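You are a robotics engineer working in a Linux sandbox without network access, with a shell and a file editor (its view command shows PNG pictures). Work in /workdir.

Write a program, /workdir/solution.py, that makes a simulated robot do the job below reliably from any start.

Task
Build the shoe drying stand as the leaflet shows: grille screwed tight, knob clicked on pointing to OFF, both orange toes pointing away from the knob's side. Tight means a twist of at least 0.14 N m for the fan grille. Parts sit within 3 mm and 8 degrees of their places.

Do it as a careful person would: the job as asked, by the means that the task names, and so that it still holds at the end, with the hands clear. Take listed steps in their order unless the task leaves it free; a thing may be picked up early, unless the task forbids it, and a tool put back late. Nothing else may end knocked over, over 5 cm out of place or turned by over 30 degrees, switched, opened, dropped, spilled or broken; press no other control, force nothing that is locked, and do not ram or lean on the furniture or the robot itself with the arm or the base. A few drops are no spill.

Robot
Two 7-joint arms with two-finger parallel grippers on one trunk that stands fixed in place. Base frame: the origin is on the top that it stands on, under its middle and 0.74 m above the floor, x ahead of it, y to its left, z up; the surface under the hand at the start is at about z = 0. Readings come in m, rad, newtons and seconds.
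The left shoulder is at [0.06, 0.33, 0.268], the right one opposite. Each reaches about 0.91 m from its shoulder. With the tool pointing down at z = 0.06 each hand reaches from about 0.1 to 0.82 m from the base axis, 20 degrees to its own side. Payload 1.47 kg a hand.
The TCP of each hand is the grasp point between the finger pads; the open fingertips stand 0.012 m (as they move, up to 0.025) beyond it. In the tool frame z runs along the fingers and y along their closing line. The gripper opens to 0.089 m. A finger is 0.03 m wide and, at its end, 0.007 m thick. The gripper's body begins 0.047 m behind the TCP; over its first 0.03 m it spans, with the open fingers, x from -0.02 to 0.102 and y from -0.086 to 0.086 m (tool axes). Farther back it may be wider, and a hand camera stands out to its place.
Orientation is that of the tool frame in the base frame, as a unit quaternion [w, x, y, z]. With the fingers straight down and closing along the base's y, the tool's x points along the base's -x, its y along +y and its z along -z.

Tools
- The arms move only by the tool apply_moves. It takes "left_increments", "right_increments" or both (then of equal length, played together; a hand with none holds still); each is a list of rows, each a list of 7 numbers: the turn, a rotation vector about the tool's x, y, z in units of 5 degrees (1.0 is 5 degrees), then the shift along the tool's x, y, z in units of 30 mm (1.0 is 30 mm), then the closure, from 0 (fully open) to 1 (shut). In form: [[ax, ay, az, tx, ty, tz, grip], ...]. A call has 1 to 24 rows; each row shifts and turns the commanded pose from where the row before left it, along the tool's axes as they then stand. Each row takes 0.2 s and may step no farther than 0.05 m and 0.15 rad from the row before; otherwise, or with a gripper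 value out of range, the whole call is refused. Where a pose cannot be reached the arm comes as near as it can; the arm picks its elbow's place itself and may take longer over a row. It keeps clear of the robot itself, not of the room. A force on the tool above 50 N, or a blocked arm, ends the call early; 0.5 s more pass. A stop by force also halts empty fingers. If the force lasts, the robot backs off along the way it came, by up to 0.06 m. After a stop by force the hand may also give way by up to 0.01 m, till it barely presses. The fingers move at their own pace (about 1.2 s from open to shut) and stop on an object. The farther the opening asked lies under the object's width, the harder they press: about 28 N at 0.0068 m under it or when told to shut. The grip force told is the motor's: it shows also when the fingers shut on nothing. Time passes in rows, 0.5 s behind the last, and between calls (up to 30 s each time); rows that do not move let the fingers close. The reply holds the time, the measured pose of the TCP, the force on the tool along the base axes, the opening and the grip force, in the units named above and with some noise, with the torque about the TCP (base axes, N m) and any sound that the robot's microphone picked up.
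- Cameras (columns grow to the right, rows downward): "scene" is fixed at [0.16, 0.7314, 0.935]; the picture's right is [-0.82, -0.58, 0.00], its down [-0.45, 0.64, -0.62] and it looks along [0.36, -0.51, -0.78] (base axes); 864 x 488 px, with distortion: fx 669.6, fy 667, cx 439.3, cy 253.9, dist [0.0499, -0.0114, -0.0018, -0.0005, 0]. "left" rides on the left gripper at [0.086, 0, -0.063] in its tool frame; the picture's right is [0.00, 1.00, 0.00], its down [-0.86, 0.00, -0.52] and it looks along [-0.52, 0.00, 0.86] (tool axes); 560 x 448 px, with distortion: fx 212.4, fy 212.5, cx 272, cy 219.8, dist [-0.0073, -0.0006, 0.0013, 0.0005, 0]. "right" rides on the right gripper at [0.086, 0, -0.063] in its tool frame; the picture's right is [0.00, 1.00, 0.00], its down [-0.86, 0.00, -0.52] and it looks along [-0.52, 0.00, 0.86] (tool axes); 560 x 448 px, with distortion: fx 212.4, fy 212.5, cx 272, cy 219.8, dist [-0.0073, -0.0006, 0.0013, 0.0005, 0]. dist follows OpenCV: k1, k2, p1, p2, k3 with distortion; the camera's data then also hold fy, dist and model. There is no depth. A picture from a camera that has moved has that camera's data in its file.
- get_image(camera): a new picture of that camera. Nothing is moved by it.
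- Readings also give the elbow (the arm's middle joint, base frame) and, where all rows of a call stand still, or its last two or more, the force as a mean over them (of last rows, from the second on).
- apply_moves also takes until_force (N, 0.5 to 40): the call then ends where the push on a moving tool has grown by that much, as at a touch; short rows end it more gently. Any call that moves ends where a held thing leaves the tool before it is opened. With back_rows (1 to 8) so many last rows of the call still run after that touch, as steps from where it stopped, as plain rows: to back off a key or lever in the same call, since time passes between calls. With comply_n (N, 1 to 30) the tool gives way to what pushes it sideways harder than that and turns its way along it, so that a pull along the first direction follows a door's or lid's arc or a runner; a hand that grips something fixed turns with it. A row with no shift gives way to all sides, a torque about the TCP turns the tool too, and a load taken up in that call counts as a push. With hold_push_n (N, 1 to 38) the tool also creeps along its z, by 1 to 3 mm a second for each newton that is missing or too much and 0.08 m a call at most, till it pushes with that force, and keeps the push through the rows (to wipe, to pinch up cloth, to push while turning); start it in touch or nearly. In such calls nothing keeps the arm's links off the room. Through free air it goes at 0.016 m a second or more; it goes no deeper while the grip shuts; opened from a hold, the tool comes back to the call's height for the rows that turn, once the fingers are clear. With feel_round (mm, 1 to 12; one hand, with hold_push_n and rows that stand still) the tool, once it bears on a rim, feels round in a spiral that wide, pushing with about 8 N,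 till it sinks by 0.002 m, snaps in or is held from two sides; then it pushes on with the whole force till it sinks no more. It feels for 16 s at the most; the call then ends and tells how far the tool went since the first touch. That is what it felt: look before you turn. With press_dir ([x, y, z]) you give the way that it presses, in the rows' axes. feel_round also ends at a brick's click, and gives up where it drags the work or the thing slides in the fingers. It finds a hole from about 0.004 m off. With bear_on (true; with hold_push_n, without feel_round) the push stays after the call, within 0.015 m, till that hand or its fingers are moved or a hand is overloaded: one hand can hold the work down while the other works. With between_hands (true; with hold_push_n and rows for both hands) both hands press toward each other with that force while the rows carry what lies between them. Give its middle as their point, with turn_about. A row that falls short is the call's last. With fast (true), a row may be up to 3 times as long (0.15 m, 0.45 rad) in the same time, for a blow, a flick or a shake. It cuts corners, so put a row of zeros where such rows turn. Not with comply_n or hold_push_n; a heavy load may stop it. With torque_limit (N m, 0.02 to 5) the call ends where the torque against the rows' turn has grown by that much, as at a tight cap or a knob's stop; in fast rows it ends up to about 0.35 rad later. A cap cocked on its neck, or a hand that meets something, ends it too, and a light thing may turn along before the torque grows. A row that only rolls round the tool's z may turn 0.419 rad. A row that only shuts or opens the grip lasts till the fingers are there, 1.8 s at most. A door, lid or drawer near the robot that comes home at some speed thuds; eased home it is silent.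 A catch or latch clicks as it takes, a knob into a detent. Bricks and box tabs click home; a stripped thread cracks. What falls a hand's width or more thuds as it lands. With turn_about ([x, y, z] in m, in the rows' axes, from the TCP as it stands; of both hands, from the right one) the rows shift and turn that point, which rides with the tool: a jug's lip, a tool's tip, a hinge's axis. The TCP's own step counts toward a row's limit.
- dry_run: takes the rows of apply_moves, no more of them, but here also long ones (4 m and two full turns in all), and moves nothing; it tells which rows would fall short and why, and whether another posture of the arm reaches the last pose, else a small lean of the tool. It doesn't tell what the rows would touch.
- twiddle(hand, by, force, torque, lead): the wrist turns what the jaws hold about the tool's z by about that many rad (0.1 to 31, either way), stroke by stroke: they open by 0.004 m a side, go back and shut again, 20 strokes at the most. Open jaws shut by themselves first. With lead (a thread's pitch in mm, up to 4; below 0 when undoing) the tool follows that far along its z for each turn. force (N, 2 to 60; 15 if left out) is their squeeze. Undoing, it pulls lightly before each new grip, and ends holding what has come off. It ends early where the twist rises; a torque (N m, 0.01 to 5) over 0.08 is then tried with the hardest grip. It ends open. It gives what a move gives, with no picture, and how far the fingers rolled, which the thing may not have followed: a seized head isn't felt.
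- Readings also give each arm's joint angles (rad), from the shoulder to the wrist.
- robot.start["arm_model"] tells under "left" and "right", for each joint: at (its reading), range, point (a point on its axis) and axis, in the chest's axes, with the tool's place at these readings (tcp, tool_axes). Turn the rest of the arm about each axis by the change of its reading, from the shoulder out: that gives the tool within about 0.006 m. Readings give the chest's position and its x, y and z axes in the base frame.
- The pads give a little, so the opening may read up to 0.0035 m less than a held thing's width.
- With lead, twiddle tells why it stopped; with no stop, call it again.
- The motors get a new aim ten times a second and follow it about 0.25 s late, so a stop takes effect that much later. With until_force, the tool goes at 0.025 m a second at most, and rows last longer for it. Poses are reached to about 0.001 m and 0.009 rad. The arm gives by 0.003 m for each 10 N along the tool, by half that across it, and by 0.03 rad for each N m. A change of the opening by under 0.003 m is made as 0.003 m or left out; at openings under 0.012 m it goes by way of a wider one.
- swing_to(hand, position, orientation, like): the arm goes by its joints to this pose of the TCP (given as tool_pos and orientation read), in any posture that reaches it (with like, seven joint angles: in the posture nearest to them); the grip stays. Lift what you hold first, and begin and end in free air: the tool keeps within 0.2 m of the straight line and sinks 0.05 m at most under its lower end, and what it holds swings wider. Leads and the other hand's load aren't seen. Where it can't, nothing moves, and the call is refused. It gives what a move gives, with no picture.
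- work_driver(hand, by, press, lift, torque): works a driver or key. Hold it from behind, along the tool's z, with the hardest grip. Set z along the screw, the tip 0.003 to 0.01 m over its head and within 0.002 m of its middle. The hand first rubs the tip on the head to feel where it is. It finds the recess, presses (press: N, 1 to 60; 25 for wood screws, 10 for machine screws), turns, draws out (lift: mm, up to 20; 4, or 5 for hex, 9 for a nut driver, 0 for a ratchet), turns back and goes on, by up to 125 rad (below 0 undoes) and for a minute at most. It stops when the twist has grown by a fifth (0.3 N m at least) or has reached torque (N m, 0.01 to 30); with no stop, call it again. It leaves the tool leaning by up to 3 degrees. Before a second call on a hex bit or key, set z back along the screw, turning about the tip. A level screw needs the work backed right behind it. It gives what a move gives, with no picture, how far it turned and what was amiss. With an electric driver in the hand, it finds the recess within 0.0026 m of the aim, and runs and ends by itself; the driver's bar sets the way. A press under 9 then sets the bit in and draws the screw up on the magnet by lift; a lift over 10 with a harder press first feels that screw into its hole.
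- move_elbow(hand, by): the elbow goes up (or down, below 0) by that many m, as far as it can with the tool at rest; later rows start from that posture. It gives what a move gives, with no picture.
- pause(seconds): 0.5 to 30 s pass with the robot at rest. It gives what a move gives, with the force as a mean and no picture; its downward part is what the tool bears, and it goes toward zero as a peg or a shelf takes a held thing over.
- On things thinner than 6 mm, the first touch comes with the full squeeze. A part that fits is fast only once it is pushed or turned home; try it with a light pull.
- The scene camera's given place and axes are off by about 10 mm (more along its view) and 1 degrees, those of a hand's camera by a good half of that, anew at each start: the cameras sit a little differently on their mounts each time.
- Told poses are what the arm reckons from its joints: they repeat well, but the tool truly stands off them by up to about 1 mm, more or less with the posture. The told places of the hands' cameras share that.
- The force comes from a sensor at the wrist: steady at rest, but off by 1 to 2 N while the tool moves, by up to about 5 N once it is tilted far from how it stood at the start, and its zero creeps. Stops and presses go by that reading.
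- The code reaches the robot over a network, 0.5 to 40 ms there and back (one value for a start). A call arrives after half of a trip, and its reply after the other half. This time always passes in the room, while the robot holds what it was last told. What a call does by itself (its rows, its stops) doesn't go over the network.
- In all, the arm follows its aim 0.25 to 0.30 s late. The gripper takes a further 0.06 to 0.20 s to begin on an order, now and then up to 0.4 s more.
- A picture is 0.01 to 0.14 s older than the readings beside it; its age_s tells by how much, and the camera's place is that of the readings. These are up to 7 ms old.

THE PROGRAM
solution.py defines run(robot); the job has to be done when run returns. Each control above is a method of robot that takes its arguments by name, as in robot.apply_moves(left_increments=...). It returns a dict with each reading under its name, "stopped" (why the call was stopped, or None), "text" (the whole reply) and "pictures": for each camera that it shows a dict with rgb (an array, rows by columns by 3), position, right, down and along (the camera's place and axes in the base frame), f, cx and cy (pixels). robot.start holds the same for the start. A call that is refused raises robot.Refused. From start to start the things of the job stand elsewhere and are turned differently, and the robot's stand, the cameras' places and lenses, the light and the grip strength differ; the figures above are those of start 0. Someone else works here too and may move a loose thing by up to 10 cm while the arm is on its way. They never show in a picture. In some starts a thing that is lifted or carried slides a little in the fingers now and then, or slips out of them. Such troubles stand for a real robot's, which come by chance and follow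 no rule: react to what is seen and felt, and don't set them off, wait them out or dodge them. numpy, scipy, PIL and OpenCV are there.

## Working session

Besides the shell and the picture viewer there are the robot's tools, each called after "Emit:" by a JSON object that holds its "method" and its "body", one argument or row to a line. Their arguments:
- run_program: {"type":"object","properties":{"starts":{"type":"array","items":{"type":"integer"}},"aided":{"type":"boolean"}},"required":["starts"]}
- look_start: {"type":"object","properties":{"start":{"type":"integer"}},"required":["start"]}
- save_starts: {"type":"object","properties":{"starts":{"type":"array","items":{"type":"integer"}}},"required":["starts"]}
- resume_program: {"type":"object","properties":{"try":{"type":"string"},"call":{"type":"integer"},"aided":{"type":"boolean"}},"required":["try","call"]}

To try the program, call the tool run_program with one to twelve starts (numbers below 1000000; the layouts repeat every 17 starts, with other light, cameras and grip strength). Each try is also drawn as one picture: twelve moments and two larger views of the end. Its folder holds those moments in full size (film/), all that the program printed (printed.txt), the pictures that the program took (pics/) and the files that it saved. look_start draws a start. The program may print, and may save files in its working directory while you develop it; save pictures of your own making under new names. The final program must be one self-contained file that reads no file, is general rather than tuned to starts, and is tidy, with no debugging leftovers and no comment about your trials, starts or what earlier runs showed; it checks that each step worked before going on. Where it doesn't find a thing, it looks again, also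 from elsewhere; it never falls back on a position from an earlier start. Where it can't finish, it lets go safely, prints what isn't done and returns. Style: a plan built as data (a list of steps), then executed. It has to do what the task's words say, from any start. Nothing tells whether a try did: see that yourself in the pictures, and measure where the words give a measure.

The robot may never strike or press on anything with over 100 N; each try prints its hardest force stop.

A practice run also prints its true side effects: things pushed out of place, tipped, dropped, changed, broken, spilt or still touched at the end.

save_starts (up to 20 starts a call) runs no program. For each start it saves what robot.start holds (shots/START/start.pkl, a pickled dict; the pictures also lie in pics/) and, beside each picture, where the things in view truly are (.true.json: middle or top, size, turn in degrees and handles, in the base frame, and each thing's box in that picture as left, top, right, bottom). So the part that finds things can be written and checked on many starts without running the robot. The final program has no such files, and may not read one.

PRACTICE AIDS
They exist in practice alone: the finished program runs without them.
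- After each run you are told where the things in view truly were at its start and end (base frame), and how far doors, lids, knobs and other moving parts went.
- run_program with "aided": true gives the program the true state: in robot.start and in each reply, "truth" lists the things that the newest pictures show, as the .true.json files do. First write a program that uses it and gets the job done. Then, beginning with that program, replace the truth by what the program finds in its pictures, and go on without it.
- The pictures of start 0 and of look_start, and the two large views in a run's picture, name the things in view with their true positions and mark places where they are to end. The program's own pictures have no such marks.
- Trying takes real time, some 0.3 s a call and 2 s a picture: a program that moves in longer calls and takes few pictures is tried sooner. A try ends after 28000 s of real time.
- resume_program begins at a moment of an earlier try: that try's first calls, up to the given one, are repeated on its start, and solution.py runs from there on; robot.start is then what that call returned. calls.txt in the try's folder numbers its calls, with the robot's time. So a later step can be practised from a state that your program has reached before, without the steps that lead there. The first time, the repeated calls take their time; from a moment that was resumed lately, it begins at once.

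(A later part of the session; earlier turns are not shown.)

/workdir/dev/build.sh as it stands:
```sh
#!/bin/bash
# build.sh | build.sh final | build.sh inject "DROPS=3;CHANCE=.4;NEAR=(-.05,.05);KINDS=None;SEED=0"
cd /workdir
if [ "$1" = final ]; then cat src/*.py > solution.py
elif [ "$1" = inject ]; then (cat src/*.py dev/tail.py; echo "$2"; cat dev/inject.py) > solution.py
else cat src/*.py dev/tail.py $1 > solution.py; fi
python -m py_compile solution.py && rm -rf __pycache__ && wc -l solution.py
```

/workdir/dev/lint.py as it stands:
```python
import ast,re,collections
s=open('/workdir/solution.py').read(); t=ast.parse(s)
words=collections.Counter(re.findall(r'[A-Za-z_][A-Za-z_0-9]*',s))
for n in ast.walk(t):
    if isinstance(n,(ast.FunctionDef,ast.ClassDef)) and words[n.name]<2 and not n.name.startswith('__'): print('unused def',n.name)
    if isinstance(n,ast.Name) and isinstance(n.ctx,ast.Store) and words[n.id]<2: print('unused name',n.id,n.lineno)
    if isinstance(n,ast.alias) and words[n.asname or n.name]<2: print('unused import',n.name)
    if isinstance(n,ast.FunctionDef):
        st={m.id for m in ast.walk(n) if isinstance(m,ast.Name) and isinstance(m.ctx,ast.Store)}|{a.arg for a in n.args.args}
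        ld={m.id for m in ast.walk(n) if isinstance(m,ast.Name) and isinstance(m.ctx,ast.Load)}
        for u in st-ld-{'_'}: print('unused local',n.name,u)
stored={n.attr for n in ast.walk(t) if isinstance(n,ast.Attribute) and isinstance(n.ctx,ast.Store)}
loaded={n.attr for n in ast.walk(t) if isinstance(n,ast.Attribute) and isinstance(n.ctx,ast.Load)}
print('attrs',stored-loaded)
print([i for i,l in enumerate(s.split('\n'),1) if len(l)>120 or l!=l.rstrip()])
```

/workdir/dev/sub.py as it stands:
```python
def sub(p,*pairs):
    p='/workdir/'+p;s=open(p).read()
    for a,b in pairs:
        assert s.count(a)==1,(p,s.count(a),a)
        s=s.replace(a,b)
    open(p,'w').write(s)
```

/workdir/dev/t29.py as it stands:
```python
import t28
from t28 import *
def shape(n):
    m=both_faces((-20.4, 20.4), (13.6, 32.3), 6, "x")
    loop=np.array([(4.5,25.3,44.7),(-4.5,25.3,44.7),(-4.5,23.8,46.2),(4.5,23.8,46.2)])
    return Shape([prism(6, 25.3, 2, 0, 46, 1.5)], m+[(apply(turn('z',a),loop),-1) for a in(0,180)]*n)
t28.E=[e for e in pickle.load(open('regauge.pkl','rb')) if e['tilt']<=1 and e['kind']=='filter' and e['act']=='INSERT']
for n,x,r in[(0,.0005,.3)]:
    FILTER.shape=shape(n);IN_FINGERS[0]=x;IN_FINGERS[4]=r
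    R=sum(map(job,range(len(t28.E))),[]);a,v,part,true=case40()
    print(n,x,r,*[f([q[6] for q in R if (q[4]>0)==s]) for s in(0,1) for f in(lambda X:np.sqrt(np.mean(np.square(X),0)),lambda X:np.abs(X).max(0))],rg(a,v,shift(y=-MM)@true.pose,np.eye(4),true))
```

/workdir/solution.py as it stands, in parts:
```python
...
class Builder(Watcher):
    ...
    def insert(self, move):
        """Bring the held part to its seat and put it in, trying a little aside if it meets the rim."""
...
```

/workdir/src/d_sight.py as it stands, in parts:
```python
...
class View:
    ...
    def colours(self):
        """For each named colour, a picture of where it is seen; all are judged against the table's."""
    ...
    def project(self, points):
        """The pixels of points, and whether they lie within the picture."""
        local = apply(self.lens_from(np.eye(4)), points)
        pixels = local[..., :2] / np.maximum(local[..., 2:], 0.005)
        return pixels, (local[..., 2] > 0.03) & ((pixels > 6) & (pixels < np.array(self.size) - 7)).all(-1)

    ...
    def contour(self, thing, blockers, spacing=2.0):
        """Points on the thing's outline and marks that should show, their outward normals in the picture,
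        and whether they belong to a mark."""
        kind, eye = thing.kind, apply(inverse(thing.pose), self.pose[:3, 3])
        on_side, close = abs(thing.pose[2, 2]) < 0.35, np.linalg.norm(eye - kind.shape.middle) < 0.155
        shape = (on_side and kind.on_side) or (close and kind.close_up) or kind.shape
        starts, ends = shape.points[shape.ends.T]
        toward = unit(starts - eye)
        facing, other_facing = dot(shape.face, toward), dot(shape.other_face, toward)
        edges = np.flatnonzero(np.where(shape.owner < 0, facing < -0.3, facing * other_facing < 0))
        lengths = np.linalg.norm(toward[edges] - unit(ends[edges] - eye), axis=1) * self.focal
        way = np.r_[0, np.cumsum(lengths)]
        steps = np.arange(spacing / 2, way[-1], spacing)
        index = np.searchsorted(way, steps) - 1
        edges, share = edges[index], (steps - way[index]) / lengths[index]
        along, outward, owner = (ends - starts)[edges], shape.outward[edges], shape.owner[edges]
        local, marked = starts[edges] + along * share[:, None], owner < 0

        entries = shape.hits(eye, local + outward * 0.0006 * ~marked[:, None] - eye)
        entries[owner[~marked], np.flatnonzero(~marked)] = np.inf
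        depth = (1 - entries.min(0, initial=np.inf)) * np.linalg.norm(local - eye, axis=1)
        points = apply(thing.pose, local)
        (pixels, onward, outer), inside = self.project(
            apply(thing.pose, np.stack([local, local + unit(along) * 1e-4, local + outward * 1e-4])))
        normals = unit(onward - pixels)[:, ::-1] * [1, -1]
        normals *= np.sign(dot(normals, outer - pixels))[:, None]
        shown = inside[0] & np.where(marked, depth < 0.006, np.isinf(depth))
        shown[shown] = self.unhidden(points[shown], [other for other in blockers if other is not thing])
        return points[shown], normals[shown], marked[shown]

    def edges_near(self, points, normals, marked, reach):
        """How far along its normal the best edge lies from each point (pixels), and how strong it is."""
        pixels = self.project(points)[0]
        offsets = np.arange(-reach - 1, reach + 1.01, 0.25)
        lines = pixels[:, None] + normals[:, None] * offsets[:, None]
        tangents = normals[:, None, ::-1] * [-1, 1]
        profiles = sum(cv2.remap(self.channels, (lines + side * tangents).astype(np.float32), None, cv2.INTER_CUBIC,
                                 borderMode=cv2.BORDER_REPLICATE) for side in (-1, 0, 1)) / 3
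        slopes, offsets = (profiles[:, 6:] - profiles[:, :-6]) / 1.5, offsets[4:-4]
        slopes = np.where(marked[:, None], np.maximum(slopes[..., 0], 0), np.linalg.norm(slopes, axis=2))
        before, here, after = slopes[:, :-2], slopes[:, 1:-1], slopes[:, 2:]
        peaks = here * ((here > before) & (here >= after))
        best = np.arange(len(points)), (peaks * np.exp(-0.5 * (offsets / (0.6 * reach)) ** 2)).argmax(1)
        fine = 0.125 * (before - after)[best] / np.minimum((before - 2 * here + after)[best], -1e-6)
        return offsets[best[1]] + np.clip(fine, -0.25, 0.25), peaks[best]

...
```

Emit:
{"method": "run_program", "body": {
  "starts": [40,127,128,129,130,131],
  "aided": true
}}

```text
start 40: the program ran to its end; ended at 673 s after 387 calls; force stops 0; side effects: none; picture: runs/038_start40/film.png
truly, at the start (base frame, m): drying stand base middle [0.612, 0.025, 0.039], turned -93.0 degrees; long air duct middle [0.504, 0.296, 0.048], turned 66.0 degrees; long air duct middle [0.779, -0.304, 0.048], turned 145.0 degrees; long air duct middle [0.356, 0.315, 0.048], turned 51.0 degrees; long air duct middle [0.859, -0.156, 0.048], turned -134.0 degrees; short air duct middle [0.453, 0.364, 0.036], turned 159.0 degrees; shoe nozzle middle [0.476, 0.153, 0.029], turned 21.0 degrees; glove paddle middle [0.655, 0.343, 0.04], turned 175.0 degrees; short air duct middle [0.807, -0.033, 0.036], turned 153.0 degrees; shoe nozzle middle [0.409, -0.225, 0.029], turned -82.0 degrees; glove paddle middle [0.683, -0.198, 0.04], turned -154.0 degrees; fan wheel middle [0.759, 0.142, 0.017], turned 41.0 degrees; odor filter middle [0.59, -0.288, 0.023], turned 122.0 degrees; fan grille middle [0.405, 0.03, 0.011], turned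 74.0 degrees; timer knob middle [0.414, -0.09, 0.009], turned 171.0 degrees
truly, at the end (base frame, m): drying stand base middle [0.59, 0.018, 0.039], turned -92.0 degrees; long air duct middle [0.504, 0.296, 0.048], turned 66.0 degrees; long air duct middle [0.3, -0.05, 0.048], turned -120.0 degrees; long air duct middle [0.356, 0.315, 0.048], turned 51.0 degrees; long air duct middle [0.301, 0.076, 0.048], turned -120.0 degrees; short air duct middle [0.453, 0.364, 0.036], turned 159.0 degrees; shoe nozzle middle [0.401, 0.175, 0.029], turned 60.0 degrees; glove paddle middle [0.655, 0.343, 0.04], turned 175.0 degrees; short air duct middle [0.375, -0.15, 0.036], turned 120.0 degrees; shoe nozzle middle [0.409, -0.225, 0.029], turned -82.0 degrees; glove paddle middle [0.683, -0.198, 0.04], turned -154.0 degrees; fan wheel middle [0.558, 0.02, 0.069], turned 22.0 degrees; odor filter middle [0.556, 0.091, 0.075], turned 88.0 degrees; fan grille middle [0.558, 0.019, 0.082], turned 124.0 degrees; timer knob middle [0.543, -0.05, 0.061], turned -90.0 degrees
Trouble at 'put the filter in its slot': the filter does not sit rightly
The stand is built.
[0.556, 0.091, 0.075] 1
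elbow 0.32 t=673 cpu 83s calls 386 pics 77

start 127: the program ran to its end; ended at 585 s after 335 calls; force stops 0; side effects: none; picture: runs/038_start127/film.png
truly, at the start (base frame, m): drying stand base middle [0.647, 0.006, 0.039], turned -91.0 degrees; long air duct middle [0.422, 0.136, 0.048], turned -129.0 degrees; long air duct middle [0.719, -0.23, 0.048], turned -179.0 degrees; long air duct middle [0.828, -0.001, 0.048], turned 100.0 degrees; long air duct middle [0.659, -0.283, 0.048], turned 93.0 degrees; short air duct middle [0.703, 0.365, 0.036], turned -42.0 degrees; shoe nozzle middle [0.571, 0.237, 0.029], turned -37.0 degrees; glove paddle middle [0.762, 0.211, 0.04], turned 86.0 degrees; short air duct middle [0.524, -0.296, 0.036], turned 175.0 degrees; shoe nozzle middle [0.776, -0.366, 0.029], turned -132.0 degrees; glove paddle middle [0.497, -0.055, 0.04], turned -75.0 degrees; fan wheel middle [0.352, 0.121, 0.017], turned -24.0 degrees; odor filter middle [0.446, -0.139, 0.023], turned -131.0 degrees; fan grille middle [0.474, 0.05, 0.011], turned 61.0 degrees; timer knob middle [0.613, -0.223, 0.009], turned 142.0 degrees
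truly, at the end (base frame, m): drying stand base middle [0.588, 0.005, 0.039], turned -89.0 degrees; long air duct middle [0.422, 0.136, 0.048], turned -129.0 degrees; long air duct middle [0.719, -0.23, 0.048], turned -179.0 degrees; long air duct middle [0.275, 0.025, 0.048], turned 150.0 degrees; long air duct middle [0.659, -0.283, 0.048], turned 93.0 degrees; short air duct middle [0.703, 0.365, 0.036], turned -42.0 degrees; shoe nozzle middle [0.571, 0.237, 0.029], turned -37.0 degrees; glove paddle middle [0.401, 0.25, 0.04], turned 180.0 degrees; short air duct middle [0.524, -0.296, 0.036], turned 175.0 degrees; shoe nozzle middle [0.776, -0.366, 0.029], turned -132.0 degrees; glove paddle middle [0.35, -0.05, 0.04], turned -60.0 degrees; fan wheel middle [0.556, 0.005, 0.069], turned -158.0 degrees; odor filter middle [0.552, 0.076, 0.075], turned -90.0 degrees; fan grille middle [0.556, 0.005, 0.082], turned 1.0 degrees; timer knob middle [0.543, -0.065, 0.061], turned -90.0 degrees
Trouble at 'set the grille on the housing': the base is not where it was
The stand is built.
[0.552, 0.076, 0.075] 0
elbow 0.35 t=585 cpu 43s calls 334 pics 64

start 128: the program ran to its end; ended at 371 s after 215 calls; force stops 0; side effects: none; picture: runs/038_start128/film.png
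truly, at the start (base frame, m): drying stand base middle [0.541, -0.04, 0.039], turned -88.0 degrees; long air duct middle [0.386, -0.067, 0.048], turned 64.0 degrees; long air duct middle [0.681, -0.157, 0.048], turned 25.0 degrees; long air duct middle [0.524, 0.359, 0.048], turned -80.0 degrees; long air duct middle [0.516, -0.452, 0.048], turned 28.0 degrees; short air duct middle [0.348, 0.142, 0.036], turned -9.0 degrees; shoe nozzle middle [0.649, 0.181, 0.029], turned -84.0 degrees; glove paddle middle [0.544, 0.199, 0.04], turned -125.0 degrees; short air duct middle [0.465, -0.3, 0.036], turned 12.0 degrees; shoe nozzle middle [0.694, -0.316, 0.029], turned -69.0 degrees; glove paddle middle [0.433, -0.437, 0.04], turned -31.0 degrees; fan wheel middle [0.4, 0.067, 0.017], turned 13.0 degrees; odor filter middle [0.429, -0.221, 0.023], turned 6.0 degrees; fan grille middle [0.709, -0.024, 0.011], turned 65.0 degrees; timer knob middle [0.346, -0.147, 0.009], turned -126.0 degrees
truly, at the end (base frame, m): drying stand base middle [0.541, -0.04, 0.039], turned -88.0 degrees; long air duct middle [0.386, -0.067, 0.048], turned 64.0 degrees; long air duct middle [0.681, -0.157, 0.048], turned 25.0 degrees; long air duct middle [0.524, 0.359, 0.048], turned -80.0 degrees; long air duct middle [0.516, -0.452, 0.048], turned 28.0 degrees; short air duct middle [0.348, 0.142, 0.036], turned -9.0 degrees; shoe nozzle middle [0.649, 0.181, 0.029], turned -84.0 degrees; glove paddle middle [0.544, 0.199, 0.04], turned -125.0 degrees; short air duct middle [0.465, -0.3, 0.036], turned 12.0 degrees; shoe nozzle middle [0.694, -0.316, 0.029], turned -69.0 degrees; glove paddle middle [0.433, -0.437, 0.04], turned -31.0 degrees; fan wheel middle [0.509, -0.041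, 0.069], turned 21.0 degrees; odor filter middle [0.503, 0.031, 0.075], turned -88.0 degrees; fan grille middle [0.509, -0.041, 0.082], turned 44.0 degrees; timer knob middle [0.498, -0.111, 0.061], turned -90.0 degrees
The stand is built.
[0.503, 0.031, 0.075] 0
elbow 0.39 t=371 cpu 27s calls 214 pics 45

start 129: the program ran to its end; ended at 624 s after 361 calls; force stops 0; side effects: none; picture: runs/038_start129/film.png
truly, at the start (base frame, m): drying stand base middle [0.636, 0.043, 0.039], turned -94.0 degrees; long air duct middle [0.552, 0.365, 0.048], turned 17.0 degrees; long air duct middle [0.661, -0.391, 0.048], turned -151.0 degrees; long air duct middle [0.511, 0.451, 0.048], turned 17.0 degrees; long air duct middle [0.481, -0.048, 0.048], turned -156.0 degrees; short air duct middle [0.436, 0.312, 0.036], turned -69.0 degrees; shoe nozzle middle [0.707, 0.392, 0.029], turned 123.0 degrees; glove paddle middle [0.574, 0.25, 0.04], turned -158.0 degrees; short air duct middle [0.546, -0.195, 0.036], turned 100.0 degrees; shoe nozzle middle [0.465, -0.307, 0.029], turned 127.0 degrees; glove paddle middle [0.413, -0.174, 0.04], turned 30.0 degrees; fan wheel middle [0.388, 0.122, 0.017], turned -151.0 degrees; odor filter middle [0.78, -0.082, 0.023], turned 110.0 degrees; fan grille middle [0.399, -0.021, 0.011], turned 142.0 degrees; timer knob middle [0.695, -0.266, 0.009], turned 35.0 degrees
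truly, at the end (base frame, m): drying stand base middle [0.585, 0.033, 0.039], turned -93.0 degrees; long air duct middle [0.552, 0.365, 0.048], turned 17.0 degrees; long air duct middle [0.661, -0.391, 0.048], turned -151.0 degrees; long air duct middle [0.511, 0.451, 0.048], turned 17.0 degrees; long air duct middle [0.276, 0.027, 0.048], turned -120.0 degrees; short air duct middle [0.436, 0.312, 0.036], turned -69.0 degrees; shoe nozzle middle [0.707, 0.392, 0.029], turned 123.0 degrees; glove paddle middle [0.377, 0.225, 0.04], turned 150.0 degrees; short air duct middle [0.546, -0.195, 0.036], turned 100.0 degrees; shoe nozzle middle [0.465, -0.307, 0.029], turned 127.0 degrees; glove paddle middle [0.413, -0.174, 0.04], turned 30.0 degrees; fan wheel middle [0.552, 0.035, 0.069], turned -146.0 degrees; odor filter middle [0.552, 0.107, 0.075], turned 87.0 degrees; fan grille middle [0.553, 0.035, 0.082], turned 102.0 degrees; timer knob middle [0.537, -0.035, 0.061], turned -92.0 degrees
Trouble at 'put the filter in its slot': the filter does not sit rightly
The stand is built.
[0.552, 0.107, 0.075] 1
elbow 0.39 t=624 cpu 77s calls 360 pics 72

start 130: the program ran to its end; ended at 653 s after 367 calls; force stops 0; side effects: none; picture: runs/038_start130/film.png
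truly, at the start (base frame, m): drying stand base middle [0.752, -0.074, 0.039], turned -2.0 degrees; long air duct middle [0.533, 0.141, 0.048], turned -39.0 degrees; long air duct middle [0.788, -0.252, 0.048], turned 156.0 degrees; long air duct middle [0.458, 0.142, 0.048], turned -54.0 degrees; long air duct middle [0.315, -0.299, 0.048], turned -63.0 degrees; short air duct middle [0.344, 0.168, 0.036], turned 113.0 degrees; shoe nozzle middle [0.583, 0.067, 0.029], turned 65.0 degrees; glove paddle middle [0.499, 0.314, 0.04], turned 83.0 degrees; short air duct middle [0.718, -0.232, 0.036], turned 26.0 degrees; shoe nozzle middle [0.348, -0.028, 0.029], turned 35.0 degrees; glove paddle middle [0.624, -0.352, 0.04], turned 35.0 degrees; fan wheel middle [0.59, 0.258, 0.017], turned -67.0 degrees; odor filter middle [0.313, -0.157, 0.023], turned -173.0 degrees; fan grille middle [0.45, -0.047, 0.011], turned -23.0 degrees; timer knob middle [0.618, -0.233, 0.009], turned 124.0 degrees
truly, at the end (base frame, m): drying stand base middle [0.559, -0.107, 0.039], turned -10.0 degrees; long air duct middle [0.533, 0.141, 0.048], turned -39.0 degrees; long air duct middle [0.326, 0.076, 0.048], turned -120.0 degrees; long air duct middle [0.458, 0.142, 0.048], turned -54.0 degrees; long air duct middle [0.315, -0.299, 0.048], turned -63.0 degrees; short air duct middle [0.344, 0.168, 0.036], turned 113.0 degrees; shoe nozzle middle [0.583, 0.067, 0.029], turned 65.0 degrees; glove paddle middle [0.499, 0.314, 0.04], turned 83.0 degrees; short air duct middle [0.424, 0.049, 0.036], turned 120.0 degrees; shoe nozzle middle [0.348, -0.028, 0.029], turned 35.0 degrees; glove paddle middle [0.624, -0.352, 0.04], turned 35.0 degrees; fan wheel middle [0.553, -0.138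, 0.069], turned -121.0 degrees; odor filter middle [0.482, -0.131, 0.075], turned 170.0 degrees; fan grille middle [0.554, -0.139, 0.082], turned -75.0 degrees; timer knob middle [0.62, -0.163, 0.061], turned -8.0 degrees
Trouble at 'put the filter in its slot': the filter is not where it was
The stand is built.
[0.482, -0.131, 0.075] 0
elbow 0.38 t=654 cpu 83s calls 366 pics 72

start 131: the program ran to its end; ended at 621 s after 364 calls; force stops 0; side effects: none; picture: runs/038_start131/film.png
truly, at the start (base frame, m): drying stand base middle [0.722, -0.148, 0.039], turned 179.0 degrees; long air duct middle [0.541, 0.109, 0.048], turned 99.0 degrees; long air duct middle [0.361, -0.062, 0.048], turned 72.0 degrees; long air duct middle [0.638, 0.206, 0.048], turned 24.0 degrees; long air duct middle [0.78, -0.309, 0.048], turned -94.0 degrees; short air duct middle [0.283, 0.082, 0.036], turned -40.0 degrees; shoe nozzle middle [0.753, 0.378, 0.029], turned -162.0 degrees; glove paddle middle [0.633, 0.3, 0.04], turned 95.0 degrees; short air duct middle [0.489, -0.188, 0.036], turned -55.0 degrees; shoe nozzle middle [0.459, -0.338, 0.029], turned -122.0 degrees; glove paddle middle [0.271, -0.184, 0.04], turned -96.0 degrees; fan wheel middle [0.479, 0.101, 0.017], turned 81.0 degrees; odor filter middle [0.396, -0.207, 0.023], turned 78.0 degrees; fan grille middle [0.549, 0.01, 0.011], turned 102.0 degrees; timer knob middle [0.46, -0.069, 0.009], turned 110.0 degrees
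truly, at the end (base frame, m): drying stand base middle [0.562, -0.176, 0.039], turned -166.0 degrees; long air duct middle [0.541, 0.109, 0.048], turned 99.0 degrees; long air duct middle [0.361, -0.062, 0.048], turned 72.0 degrees; long air duct middle [0.638, 0.206, 0.048], turned 24.0 degrees; long air duct middle [0.675, -0.374, 0.048], turned -90.0 degrees; short air duct middle [0.283, 0.082, 0.036], turned -40.0 degrees; shoe nozzle middle [0.45, -0.001, 0.029], turned -150.0 degrees; glove paddle middle [0.633, 0.3, 0.04], turned 95.0 degrees; short air duct middle [0.376, 0.051, 0.036], turned -30.0 degrees; shoe nozzle middle [0.459, -0.338, 0.029], turned -122.0 degrees; glove paddle middle [0.271, -0.184, 0.04], turned -96.0 degrees; fan wheel middle [0.554, -0.145, 0.069], turned -79.0 degrees; odor filter middle [0.623, -0.123, 0.075], turned -166.0 degrees; fan grille middle [0.555, -0.145, 0.082], turned 77.0 degrees; timer knob middle [0.483, -0.149, 0.061], turned -165.0 degrees
Trouble at 'have the base within reach': the base is not where it was
The stand is built.
[0.623, -0.123, 0.075] 2
elbow 0.39 t=621 cpu 48s calls 363 pics 70
```

```bash
cd /workdir && for s in 40 127 128 129 130 131; do echo == $s; sed -n '/FALSE/,$p' runs/038_start$s/trace.txt | grep -E "gauge|TROUBLE" | cut -c1-120; done; grep -h SLID runs/038*/trace.txt | cut -c1-130; sed -i 's/kind.shape.middle) < 0.155/kind.shape.middle) < 0.165/' src/d_sight.py; dev/build.sh final; python dev/lint.py
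```

```text
== 40
    gauge filter p57 9.1 sup=0.63 err=[3.7 0.2 1.1] yaw=2.4 tilt=24
    gauge filter p59 11.0 sup=0.38 err=[ 3.6 -0.9  3. ] yaw=3.2 tilt=24
!!! TROUBLE #314 p59 the filter does not sit rightly
    gauge filter p63 inf sup=0.23 err=[ 3.5 -0.5  5.1] yaw=3.9 tilt=24
    regauge p65 sup=0.62 SLID [ 0.3 -0.  -0.5 -0.  -2.2  0. ] err=[-0.2 -0.5  1.4] yaw=-0.4 tilt=1
    regauge p72 sup=0.52  err=[-1.1 -0.4 -0.4] yaw=0.2 tilt=0
    gauge filter p73 1.4 sup=0.76 err=[0.5 0.1 1.4] yaw=-0.1 tilt=1
    gauge filter p77 1.6 sup=0.81 err=[0.6 0.5 1.6] yaw=-0.1 tilt=1
== 127
    gauge filter p58 17.7 sup=0.67 err=[ 0.7 -0.2  0.7] yaw=-0.1 tilt=3
    gauge filter p60 0.2 sup=0.78 err=[-1.   0.1  0.2] yaw=0.2 tilt=0
    gauge filter p64 1.2 sup=0.77 err=[-0.5  0.3  1.2] yaw=0.6 tilt=0
== 128
    gauge filter p39 9.8 sup=0.76 err=[-1.6 -1.4  0.8] yaw=-0.1 tilt=4
    gauge filter p41 1.1 sup=0.77 err=[-0.7 -0.5  1.1] yaw=-0.1 tilt=0
    gauge filter p45 2.5 sup=0.65 err=[-0.3 -0.3  2.5] yaw=-0.0 tilt=0
== 129
    gauge filter p52 8.2 sup=0.61 err=[ 2.8 -0.5  0.2] yaw=1.5 tilt=25
    gauge filter p54 10.6 sup=0.38 err=[ 2.5 -1.1  2.6] yaw=2.9 tilt=24
!!! TROUBLE #286 p54 the filter does not sit rightly
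    gauge filter p58 inf sup=0.21 err=[ 2.1 -0.4  0.7] yaw=-2.5 tilt=24
    regauge p60 sup=0.33 SLID [-0.2  0.  -0.7  0.   0.1  0. ] err=[0.2 0.5 0.7] yaw=0.3 tilt=1
    regauge p67 sup=0.43  err=[-0.8 -0.   0.5] yaw=0.2 tilt=1
    gauge filter p68 1.7 sup=0.74 err=[-0.2 -0.5  1.7] yaw=1.7 tilt=1
    gauge filter p72 1.5 sup=0.74 err=[-0.  -0.5  1.5] yaw=0.8 tilt=1
== 130
    gauge filter p53 7.4 sup=0.76 err=[ 1.4  6.2 -0.6] yaw=-0.1 tilt=24
!!! TROUBLE #269 p54 the filter is not where it was
    gauge filter p58 inf sup=0.27 err=[0.7 5.8 0.5] yaw=-1.5 tilt=24
    regauge p60 sup=0.65 SLID [-1.6  0.  -0.9 -0.   1.5 -0. ] err=[-0.7  0.8 -1.4] yaw=0.1 tilt=1
    regauge p67 sup=0.53  err=[0.2 1.5 0.4] yaw=-0.3 tilt=0
    gauge filter p68 0.8 sup=0.69 err=[-0.3  0.6  0.8] yaw=0.4 tilt=0
    gauge filter p72 -1.0 sup=0.78 err=[-0.7  1.3 -1. ] yaw=0.3 tilt=0
== 131
    gauge filter p64 6.1 sup=0.68 err=[ 0.2 -1.7  0.1] yaw=-1.3 tilt=4
    gauge filter p66 2.6 sup=0.60 err=[-0.6 -0.8  2.6] yaw=-0.5 tilt=2
    gauge filter p70 1.5 sup=0.72 err=[-1.3 -0.5  1.5] yaw=0.0 tilt=2
    regauge p51 sup=0.71 SLID [-0.1 -0.   3.6 -0.   1.5  1.5] err=[-0.5  0.9  0.1] yaw=-0.8 tilt=0
    regauge p57 sup=0.42 SLID [-0.7 -0.  -1.4  0.   1.8 -0. ] err=[-0.3  0.2  1.4] yaw=-0.3 tilt=0
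    regauge p42 sup=0.66 SLID [ 0.3 -0.   1.   0.  -0.3 -0.1] err=[-1.5  1.4 -1.4] yaw=2.9 tilt=0
    regauge p60 sup=0.33 SLID [-0.2  0.  -0.7  0.   0.1  0. ] err=[0.2 0.5 0.7] yaw=0.3 tilt=1
    regauge p31 sup=0.47 SLID [-1.4  0.   7.4 -0.  -1.5  0. ] err=[-0.2  0.5 -0.1] yaw=-0.4 tilt=2
    regauge p35 sup=0.45 SLID [ 0.   0.  -2.3  0.  -0.1 -0. ] err=[ 0.2  0.4 -0.1] yaw=0 tilt=0
    regauge p46 sup=0.73 SLID [-0.9 -0.  -1.5  0.   2.7  4.6] err=[ 1.3 -1.   1.9] yaw=-3.0 tilt=0
    regauge p60 sup=0.65 SLID [-1.6  0.  -0.9 -0.   1.5 -0. ] err=[-0.7  0.8 -1.4] yaw=0.1 tilt=1
    regauge p65 sup=0.62 SLID [ 0.3 -0.  -0.5 -0.  -2.2  0. ] err=[-0.2 -0.5  1.4] yaw=-0.4 tilt=1
2281 solution.py
unused local paint height
unused local paint self
unused local likely_poses score
attrs set()
[778]
```

```bash
cd /workdir && python - <<'E'
import sys;sys.path.insert(0,'dev')
from sub import sub
sub('src/d_sight.py',("""        pixels = self.project(points)[0]
        within, without = (ndimage.map_coordinates(self.colours[thing.kind.colour].T, (pixels + side * normals).T, order=0)
                           for side in (-3, 3))
""","""        pixels, shown = self.project(points)[0], self.colours[thing.kind.colour]
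        within, without = (ndimage.map_coordinates(shown.T, (pixels + side * normals).T, order=0) for side in (-3, 3))
"""))
E
dev/build.sh final; python dev/lint.py; cp solution.py dev/final_039.py; (cd dev; python t29.py); df -h . | tail -1
```

```text
2280 solution.py
unused local paint self
unused local paint height
unused local likely_poses score
attrs set()
[]
0 0.0005 0.3 [0.56 1.01 0.67] [1.02 2.5  2.48] [0.61 1.48 1.26] [1.11 4.36 2.27] [0.52 1.21 1.07]
/dev/vda        252G  4.4G   77G   6% /
```

Emit:
{"method": "run_program", "body": {
  "starts": [52,53,54,55,56,57]
}}

```text
start 52: the program ran to its end; ended at 793 s after 486 calls; force stops 0; side effects: none; picture: runs/039_start52/film.png
truly, at the start (base frame, m): drying stand base middle [0.564, -0.054, 0.039], turned -91.0 degrees; long air duct middle [0.597, 0.277, 0.048], turned -13.0 degrees; long air duct middle [0.329, -0.096, 0.048], turned 147.0 degrees; long air duct middle [0.607, 0.366, 0.048], turned -63.0 degrees; long air duct middle [0.613, -0.374, 0.048], turned 39.0 degrees; short air duct middle [0.52, 0.186, 0.036], turned -15.0 degrees; shoe nozzle middle [0.383, 0.008, 0.029], turned 1.0 degrees; glove paddle middle [0.507, 0.296, 0.04], turned -89.0 degrees; short air duct middle [0.431, -0.462, 0.036], turned -151.0 degrees; shoe nozzle middle [0.39, -0.25, 0.029], turned -86.0 degrees; glove paddle middle [0.654, -0.284, 0.04], turned 70.0 degrees; fan wheel middle [0.756, -0.114, 0.017], turned 122.0 degrees; odor filter middle [0.621, 0.184, 0.023], turned 147.0 degrees; fan grille middle [0.406, 0.266, 0.011], turned 110.0 degrees; timer knob middle [0.501, -0.356, 0.009], turned 128.0 degrees
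truly, at the end (base frame, m): drying stand base middle [0.564, -0.054, 0.039], turned -91.0 degrees; long air duct middle [0.611, 0.007, 0.1], turned -1.0 degrees; long air duct middle [0.521, -0.183, 0.1], turned 89.0 degrees; long air duct middle [0.526, 0.077, 0.1], turned -91.0 degrees; long air duct middle [0.608, -0.117, 0.1], turned -1.0 degrees; short air duct middle [0.611, 0.008, 0.168], turned -1.0 degrees; shoe nozzle middle [0.622, -0.118, 0.216], turned -91.0 degrees; glove paddle middle [0.526, 0.077, 0.172], turned -91.0 degrees; short air duct middle [0.608, -0.117, 0.168], turned -91.0 degrees; shoe nozzle middle [0.625, 0.007, 0.216], turned -91.0 degrees; glove paddle middle [0.52, -0.183, 0.172], turned 89.0 degrees; fan wheel middle [0.532, -0.054, 0.069], turned 129.0 degrees; odor filter middle [0.529, 0.019, 0.075], turned 89.0 degrees; fan grille middle [0.532, -0.053, 0.082], turned 20.0 degrees; timer knob middle [0.517, -0.123, 0.061], turned -90.0 degrees
The stand is built.

start 53: the program ran to its end; ended at 1344 s after 712 calls; force stops 0; side effects: none; picture: runs/039_start53/film.png
truly, at the start (base frame, m): drying stand base middle [0.606, -0.025, 0.039], turned -88.0 degrees; long air duct middle [0.565, 0.358, 0.048], turned 48.0 degrees; long air duct middle [0.778, -0.128, 0.048], turned -165.0 degrees; long air duct middle [0.337, 0.296, 0.048], turned 44.0 degrees; long air duct middle [0.642, -0.24, 0.048], turned -127.0 degrees; short air duct middle [0.728, 0.25, 0.036], turned -154.0 degrees; shoe nozzle middle [0.615, 0.244, 0.029], turned -100.0 degrees; glove paddle middle [0.389, 0.148, 0.04], turned 16.0 degrees; short air duct middle [0.703, -0.413, 0.036], turned -41.0 degrees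; shoe nozzle middle [0.563, -0.267, 0.029], turned -166.0 degrees; glove paddle middle [0.36, -0.326, 0.04], turned 77.0 degrees; fan wheel middle [0.442, 0.069, 0.017], turned -108.0 degrees; odor filter middle [0.626, -0.339, 0.023], turned -105.0 degrees; fan grille middle [0.288, -0.074, 0.011], turned 149.0 degrees; timer knob middle [0.47, -0.05, 0.009], turned 98.0 degrees
truly, at the end (base frame, m): drying stand base middle [0.585, -0.027, 0.039], turned -89.0 degrees; long air duct middle [0.542, 0.102, 0.1], turned 91.0 degrees; long air duct middle [0.547, -0.158, 0.1], turned -179.0 degrees; long air duct middle [0.629, 0.036, 0.1], turned 91.0 degrees; long air duct middle [0.632, -0.088, 0.1], turned -180.0 degrees; short air duct middle [0.629, 0.036, 0.168], turned -90.0 degrees; shoe nozzle middle [0.643, 0.036, 0.216], turned -90.0 degrees; glove paddle middle [0.542, 0.102, 0.172], turned -89.0 degrees; short air duct middle [0.631, -0.089, 0.168], turned 0.0 degrees; shoe nozzle middle [0.645, -0.089, 0.216], turned -90.0 degrees; glove paddle middle [0.546, -0.158, 0.172], turned 91.0 degrees; fan wheel middle [0.552, -0.028, 0.069], turned -112.0 degrees; odor filter middle [0.548, 0.045, 0.075], turned -90.0 degrees; fan grille middle [0.553, -0.027, 0.082], turned 154.0 degrees; timer knob middle [0.541, -0.098, 0.061], turned -91.0 degrees
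Trouble at 'put the filter in its slot': the right arm stopped in row 4 (right hand): the held thing left the tool
Trouble at 'put the filter in its slot': the right arm stopped in row 3 (right hand): the held thing left the tool
Trouble at 'put the nozzles on the short ducts, toes away from the knob's side': the left arm stopped in row 4 (left hand): the held thing left the tool
The stand is built.

start 54: the program ran to its end; ended at 784 s after 477 calls; force stops 0; side effects: none; picture: runs/039_start54/film.png
truly, at the start (base frame, m): drying stand base middle [0.49, 0.05, 0.039], turned -90.0 degrees; long air duct middle [0.66, -0.021, 0.048], turned -147.0 degrees; long air duct middle [0.471, -0.164, 0.048], turned -87.0 degrees; long air duct middle [0.351, 0.2, 0.048], turned 124.0 degrees; long air duct middle [0.346, -0.033, 0.048], turned 80.0 degrees; short air duct middle [0.305, 0.325, 0.036], turned -13.0 degrees; shoe nozzle middle [0.222, 0.135, 0.029], turned -157.0 degrees; glove paddle middle [0.551, 0.44, 0.04], turned -171.0 degrees; short air duct middle [0.467, -0.25, 0.036], turned 173.0 degrees; shoe nozzle middle [0.72, -0.14, 0.029], turned -26.0 degrees; glove paddle middle [0.617, -0.131, 0.04], turned -151.0 degrees; fan wheel middle [0.326, 0.397, 0.017], turned -64.0 degrees; odor filter middle [0.256, -0.195, 0.023], turned 58.0 degrees; fan grille middle [0.445, 0.356, 0.011], turned 115.0 degrees; timer knob middle [0.324, -0.307, 0.009], turned 16.0 degrees; leaflet middle [0.782, 0.354, 0.133], turned -98.0 degrees
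truly, at the end (base frame, m): drying stand base middle [0.49, 0.05, 0.039], turned -90.0 degrees; long air duct middle [0.535, -0.013, 0.1], turned -180.0 degrees; long air duct middle [0.535, 0.112, 0.1], turned 0.0 degrees; long air duct middle [0.449, 0.18, 0.1], turned 90.0 degrees; long air duct middle [0.449, -0.08, 0.1], turned 0.0 degrees; short air duct middle [0.535, 0.112, 0.168], turned 0.0 degrees; shoe nozzle middle [0.549, 0.113, 0.216], turned -90.0 degrees; glove paddle middle [0.449, -0.08, 0.172], turned 90.0 degrees; short air duct middle [0.535, -0.013, 0.168], turned -179.0 degrees; shoe nozzle middle [0.549, -0.013, 0.216], turned -89.0 degrees; glove paddle middle [0.449, 0.179, 0.172], turned -90.0 degrees; fan wheel middle [0.457, 0.049, 0.069], turned -114.0 degrees; odor filter middle [0.454, 0.121, 0.075], turned 90.0 degrees; fan grille middle [0.458, 0.05, 0.082], turned 47.0 degrees; timer knob middle [0.444, -0.02, 0.061], turned -90.0 degrees
Trouble at 'set the grille on the housing': the grille is not where it was
The stand is built.

start 55: the program ran to its end; ended at 842 s after 542 calls; force stops 0; side effects: none; picture: runs/039_start55/film.png
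truly, at the start (base frame, m): drying stand base middle [0.748, -0.189, 0.039], turned -132.0 degrees; long air duct middle [0.319, 0.074, 0.048], turned -1.0 degrees; long air duct middle [0.5, 0.046, 0.048], turned 155.0 degrees; long air duct middle [0.507, 0.223, 0.048], turned -5.0 degrees; long air duct middle [0.423, -0.169, 0.048], turned 132.0 degrees; short air duct middle [0.443, 0.096, 0.036], turned -177.0 degrees; shoe nozzle middle [0.54, 0.363, 0.029], turned -93.0 degrees; glove paddle middle [0.701, 0.189, 0.04], turned -128.0 degrees; short air duct middle [0.466, -0.361, 0.036], turned 124.0 degrees; shoe nozzle middle [0.516, -0.025, 0.029], turned 119.0 degrees; glove paddle middle [0.502, -0.178, 0.04], turned 5.0 degrees; fan wheel middle [0.356, -0.053, 0.017], turned 5.0 degrees; odor filter middle [0.42, -0.293, 0.023], turned -125.0 degrees; fan grille middle [0.324, -0.14, 0.011], turned 107.0 degrees; timer knob middle [0.464, 0.152, 0.009], turned 52.0 degrees
truly, at the end (base frame, m): drying stand base middle [0.61, -0.184, 0.039], turned -122.0 degrees; long air duct middle [0.616, -0.261, 0.1], turned -122.0 degrees; long air duct middle [0.644, -0.052, 0.1], turned 148.0 degrees; long air duct middle [0.681, -0.156, 0.1], turned -31.0 degrees; long air duct middle [0.507, -0.274, 0.1], turned 58.0 degrees; short air duct middle [0.615, -0.261, 0.168], turned 58.0 degrees; shoe nozzle middle [0.693, -0.163, 0.216], turned -122.0 degrees; glove paddle middle [0.644, -0.052, 0.172], turned -122.0 degrees; short air duct middle [0.681, -0.156, 0.168], turned -122.0 degrees; shoe nozzle middle [0.627, -0.268, 0.216], turned -121.0 degrees; glove paddle middle [0.507, -0.274, 0.172], turned 58.0 degrees; fan wheel middle [0.582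, -0.168, 0.069], turned -27.0 degrees; odor filter middle [0.617, -0.105, 0.075], turned -122.0 degrees; fan grille middle [0.582, -0.167, 0.082], turned 79.0 degrees; timer knob middle [0.535, -0.22, 0.061], turned -121.0 degrees
The stand is built.

start 56: the program ran to its end; ended at 1120 s after 674 calls; force stops 0; side effects: none; picture: runs/039_start56/film.png
truly, at the start (base frame, m): drying stand base middle [0.587, 0.062, 0.039], turned -89.0 degrees; long air duct middle [0.727, 0.343, 0.048], turned 166.0 degrees; long air duct middle [0.726, -0.099, 0.048], turned -117.0 degrees; long air duct middle [0.733, 0.075, 0.048], turned -47.0 degrees; long air duct middle [0.451, -0.126, 0.048], turned -4.0 degrees; short air duct middle [0.408, 0.435, 0.036], turned 138.0 degrees; shoe nozzle middle [0.439, -0.028, 0.029], turned 53.0 degrees; glove paddle middle [0.536, 0.289, 0.04], turned -155.0 degrees; short air duct middle [0.766, -0.376, 0.036], turned 62.0 degrees; shoe nozzle middle [0.757, -0.209, 0.029], turned -60.0 degrees; glove paddle middle [0.505, -0.273, 0.04], turned -45.0 degrees; fan wheel middle [0.402, 0.253, 0.017], turned 22.0 degrees; odor filter middle [0.303, -0.022, 0.023], turned -45.0 degrees; fan grille middle [0.43, -0.192, 0.011], turned 88.0 degrees; timer knob middle [0.416, 0.141, 0.009], turned -173.0 degrees
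truly, at the end (base frame, m): drying stand base middle [0.574, 0.035, 0.039], turned -87.0 degrees; long air duct middle [0.616, 0.099, 0.1], turned 93.0 degrees; long air duct middle [0.624, -0.025, 0.1], turned -87.0 degrees; long air duct middle [0.526, 0.162, 0.1], turned 3.0 degrees; long air duct middle [0.542, -0.098, 0.1], turned 3.0 degrees; short air duct middle [0.616, 0.099, 0.168], turned 94.0 degrees; shoe nozzle middle [0.638, -0.025, 0.216], turned -87.0 degrees; glove paddle middle [0.526, 0.163, 0.172], turned 93.0 degrees; short air duct middle [0.624, -0.025, 0.168], turned 93.0 degrees; shoe nozzle middle [0.63, 0.099, 0.216], turned -86.0 degrees; glove paddle middle [0.541, -0.098, 0.172], turned 93.0 degrees; fan wheel middle [0.542, 0.033, 0.069], turned 11.0 degrees; odor filter middle [0.534, 0.104, 0.076], turned -87.0 degrees; fan grille middle [0.542, 0.033, 0.082], turned 144.0 degrees; timer knob middle [0.533, -0.038, 0.061], turned -87.0 degrees
Trouble at 'set the grille on the housing': the base is not where it was
Trouble at 'put the nozzles on the short ducts, toes away from the knob's side': the right arm stopped in row 6 (right hand): the held thing left the tool
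The stand is built.

start 57: the program ran to its end; ended at 1132 s after 674 calls; force stops 0; side effects: none; picture: runs/039_start57/film.png
truly, at the start (base frame, m): drying stand base middle [0.612, 0.025, 0.039], turned -93.0 degrees; long air duct middle [0.504, 0.296, 0.048], turned 66.0 degrees; long air duct middle [0.779, -0.304, 0.048], turned 145.0 degrees; long air duct middle [0.356, 0.315, 0.048], turned 51.0 degrees; long air duct middle [0.859, -0.156, 0.048], turned -134.0 degrees; short air duct middle [0.453, 0.364, 0.036], turned 159.0 degrees; shoe nozzle middle [0.476, 0.153, 0.029], turned 21.0 degrees; glove paddle middle [0.655, 0.343, 0.04], turned 175.0 degrees; short air duct middle [0.807, -0.033, 0.036], turned 153.0 degrees; shoe nozzle middle [0.409, -0.225, 0.029], turned -82.0 degrees; glove paddle middle [0.683, -0.198, 0.04], turned -154.0 degrees; fan wheel middle [0.759, 0.142, 0.017], turned 41.0 degrees; odor filter middle [0.59, -0.288, 0.023], turned 122.0 degrees; fan grille middle [0.405, 0.03, 0.011], turned 74.0 degrees; timer knob middle [0.414, -0.09, 0.009], turned 171.0 degrees
truly, at the end (base frame, m): drying stand base middle [0.59, 0.019, 0.039], turned -92.0 degrees; long air duct middle [0.555, 0.15, 0.1], turned 89.0 degrees; long air duct middle [0.546, -0.11, 0.1], turned 178.0 degrees; long air duct middle [0.634, -0.045, 0.1], turned 88.0 degrees; long air duct middle [0.638, 0.079, 0.1], turned -92.0 degrees; short air duct middle [0.634, -0.044, 0.168], turned -92.0 degrees; shoe nozzle middle [0.652, 0.08, 0.216], turned -92.0 degrees; glove paddle middle [0.554, 0.151, 0.172], turned 89.0 degrees; short air duct middle [0.638, 0.08, 0.168], turned 178.0 degrees; shoe nozzle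 middle [0.648, -0.045, 0.216], turned -92.0 degrees; glove paddle middle [0.545, -0.11, 0.172], turned -92.0 degrees; fan wheel middle [0.558, 0.02, 0.069], turned 58.0 degrees; odor filter middle [0.557, 0.092, 0.075], turned 88.0 degrees; fan grille middle [0.558, 0.02, 0.082], turned 109.0 degrees; timer knob middle [0.543, -0.05, 0.061], turned -91.0 degrees
Trouble at 'put the short ducts on the rear long ducts': the left arm stopped in row 9 (left hand): the held thing left the tool
The stand is built.
```

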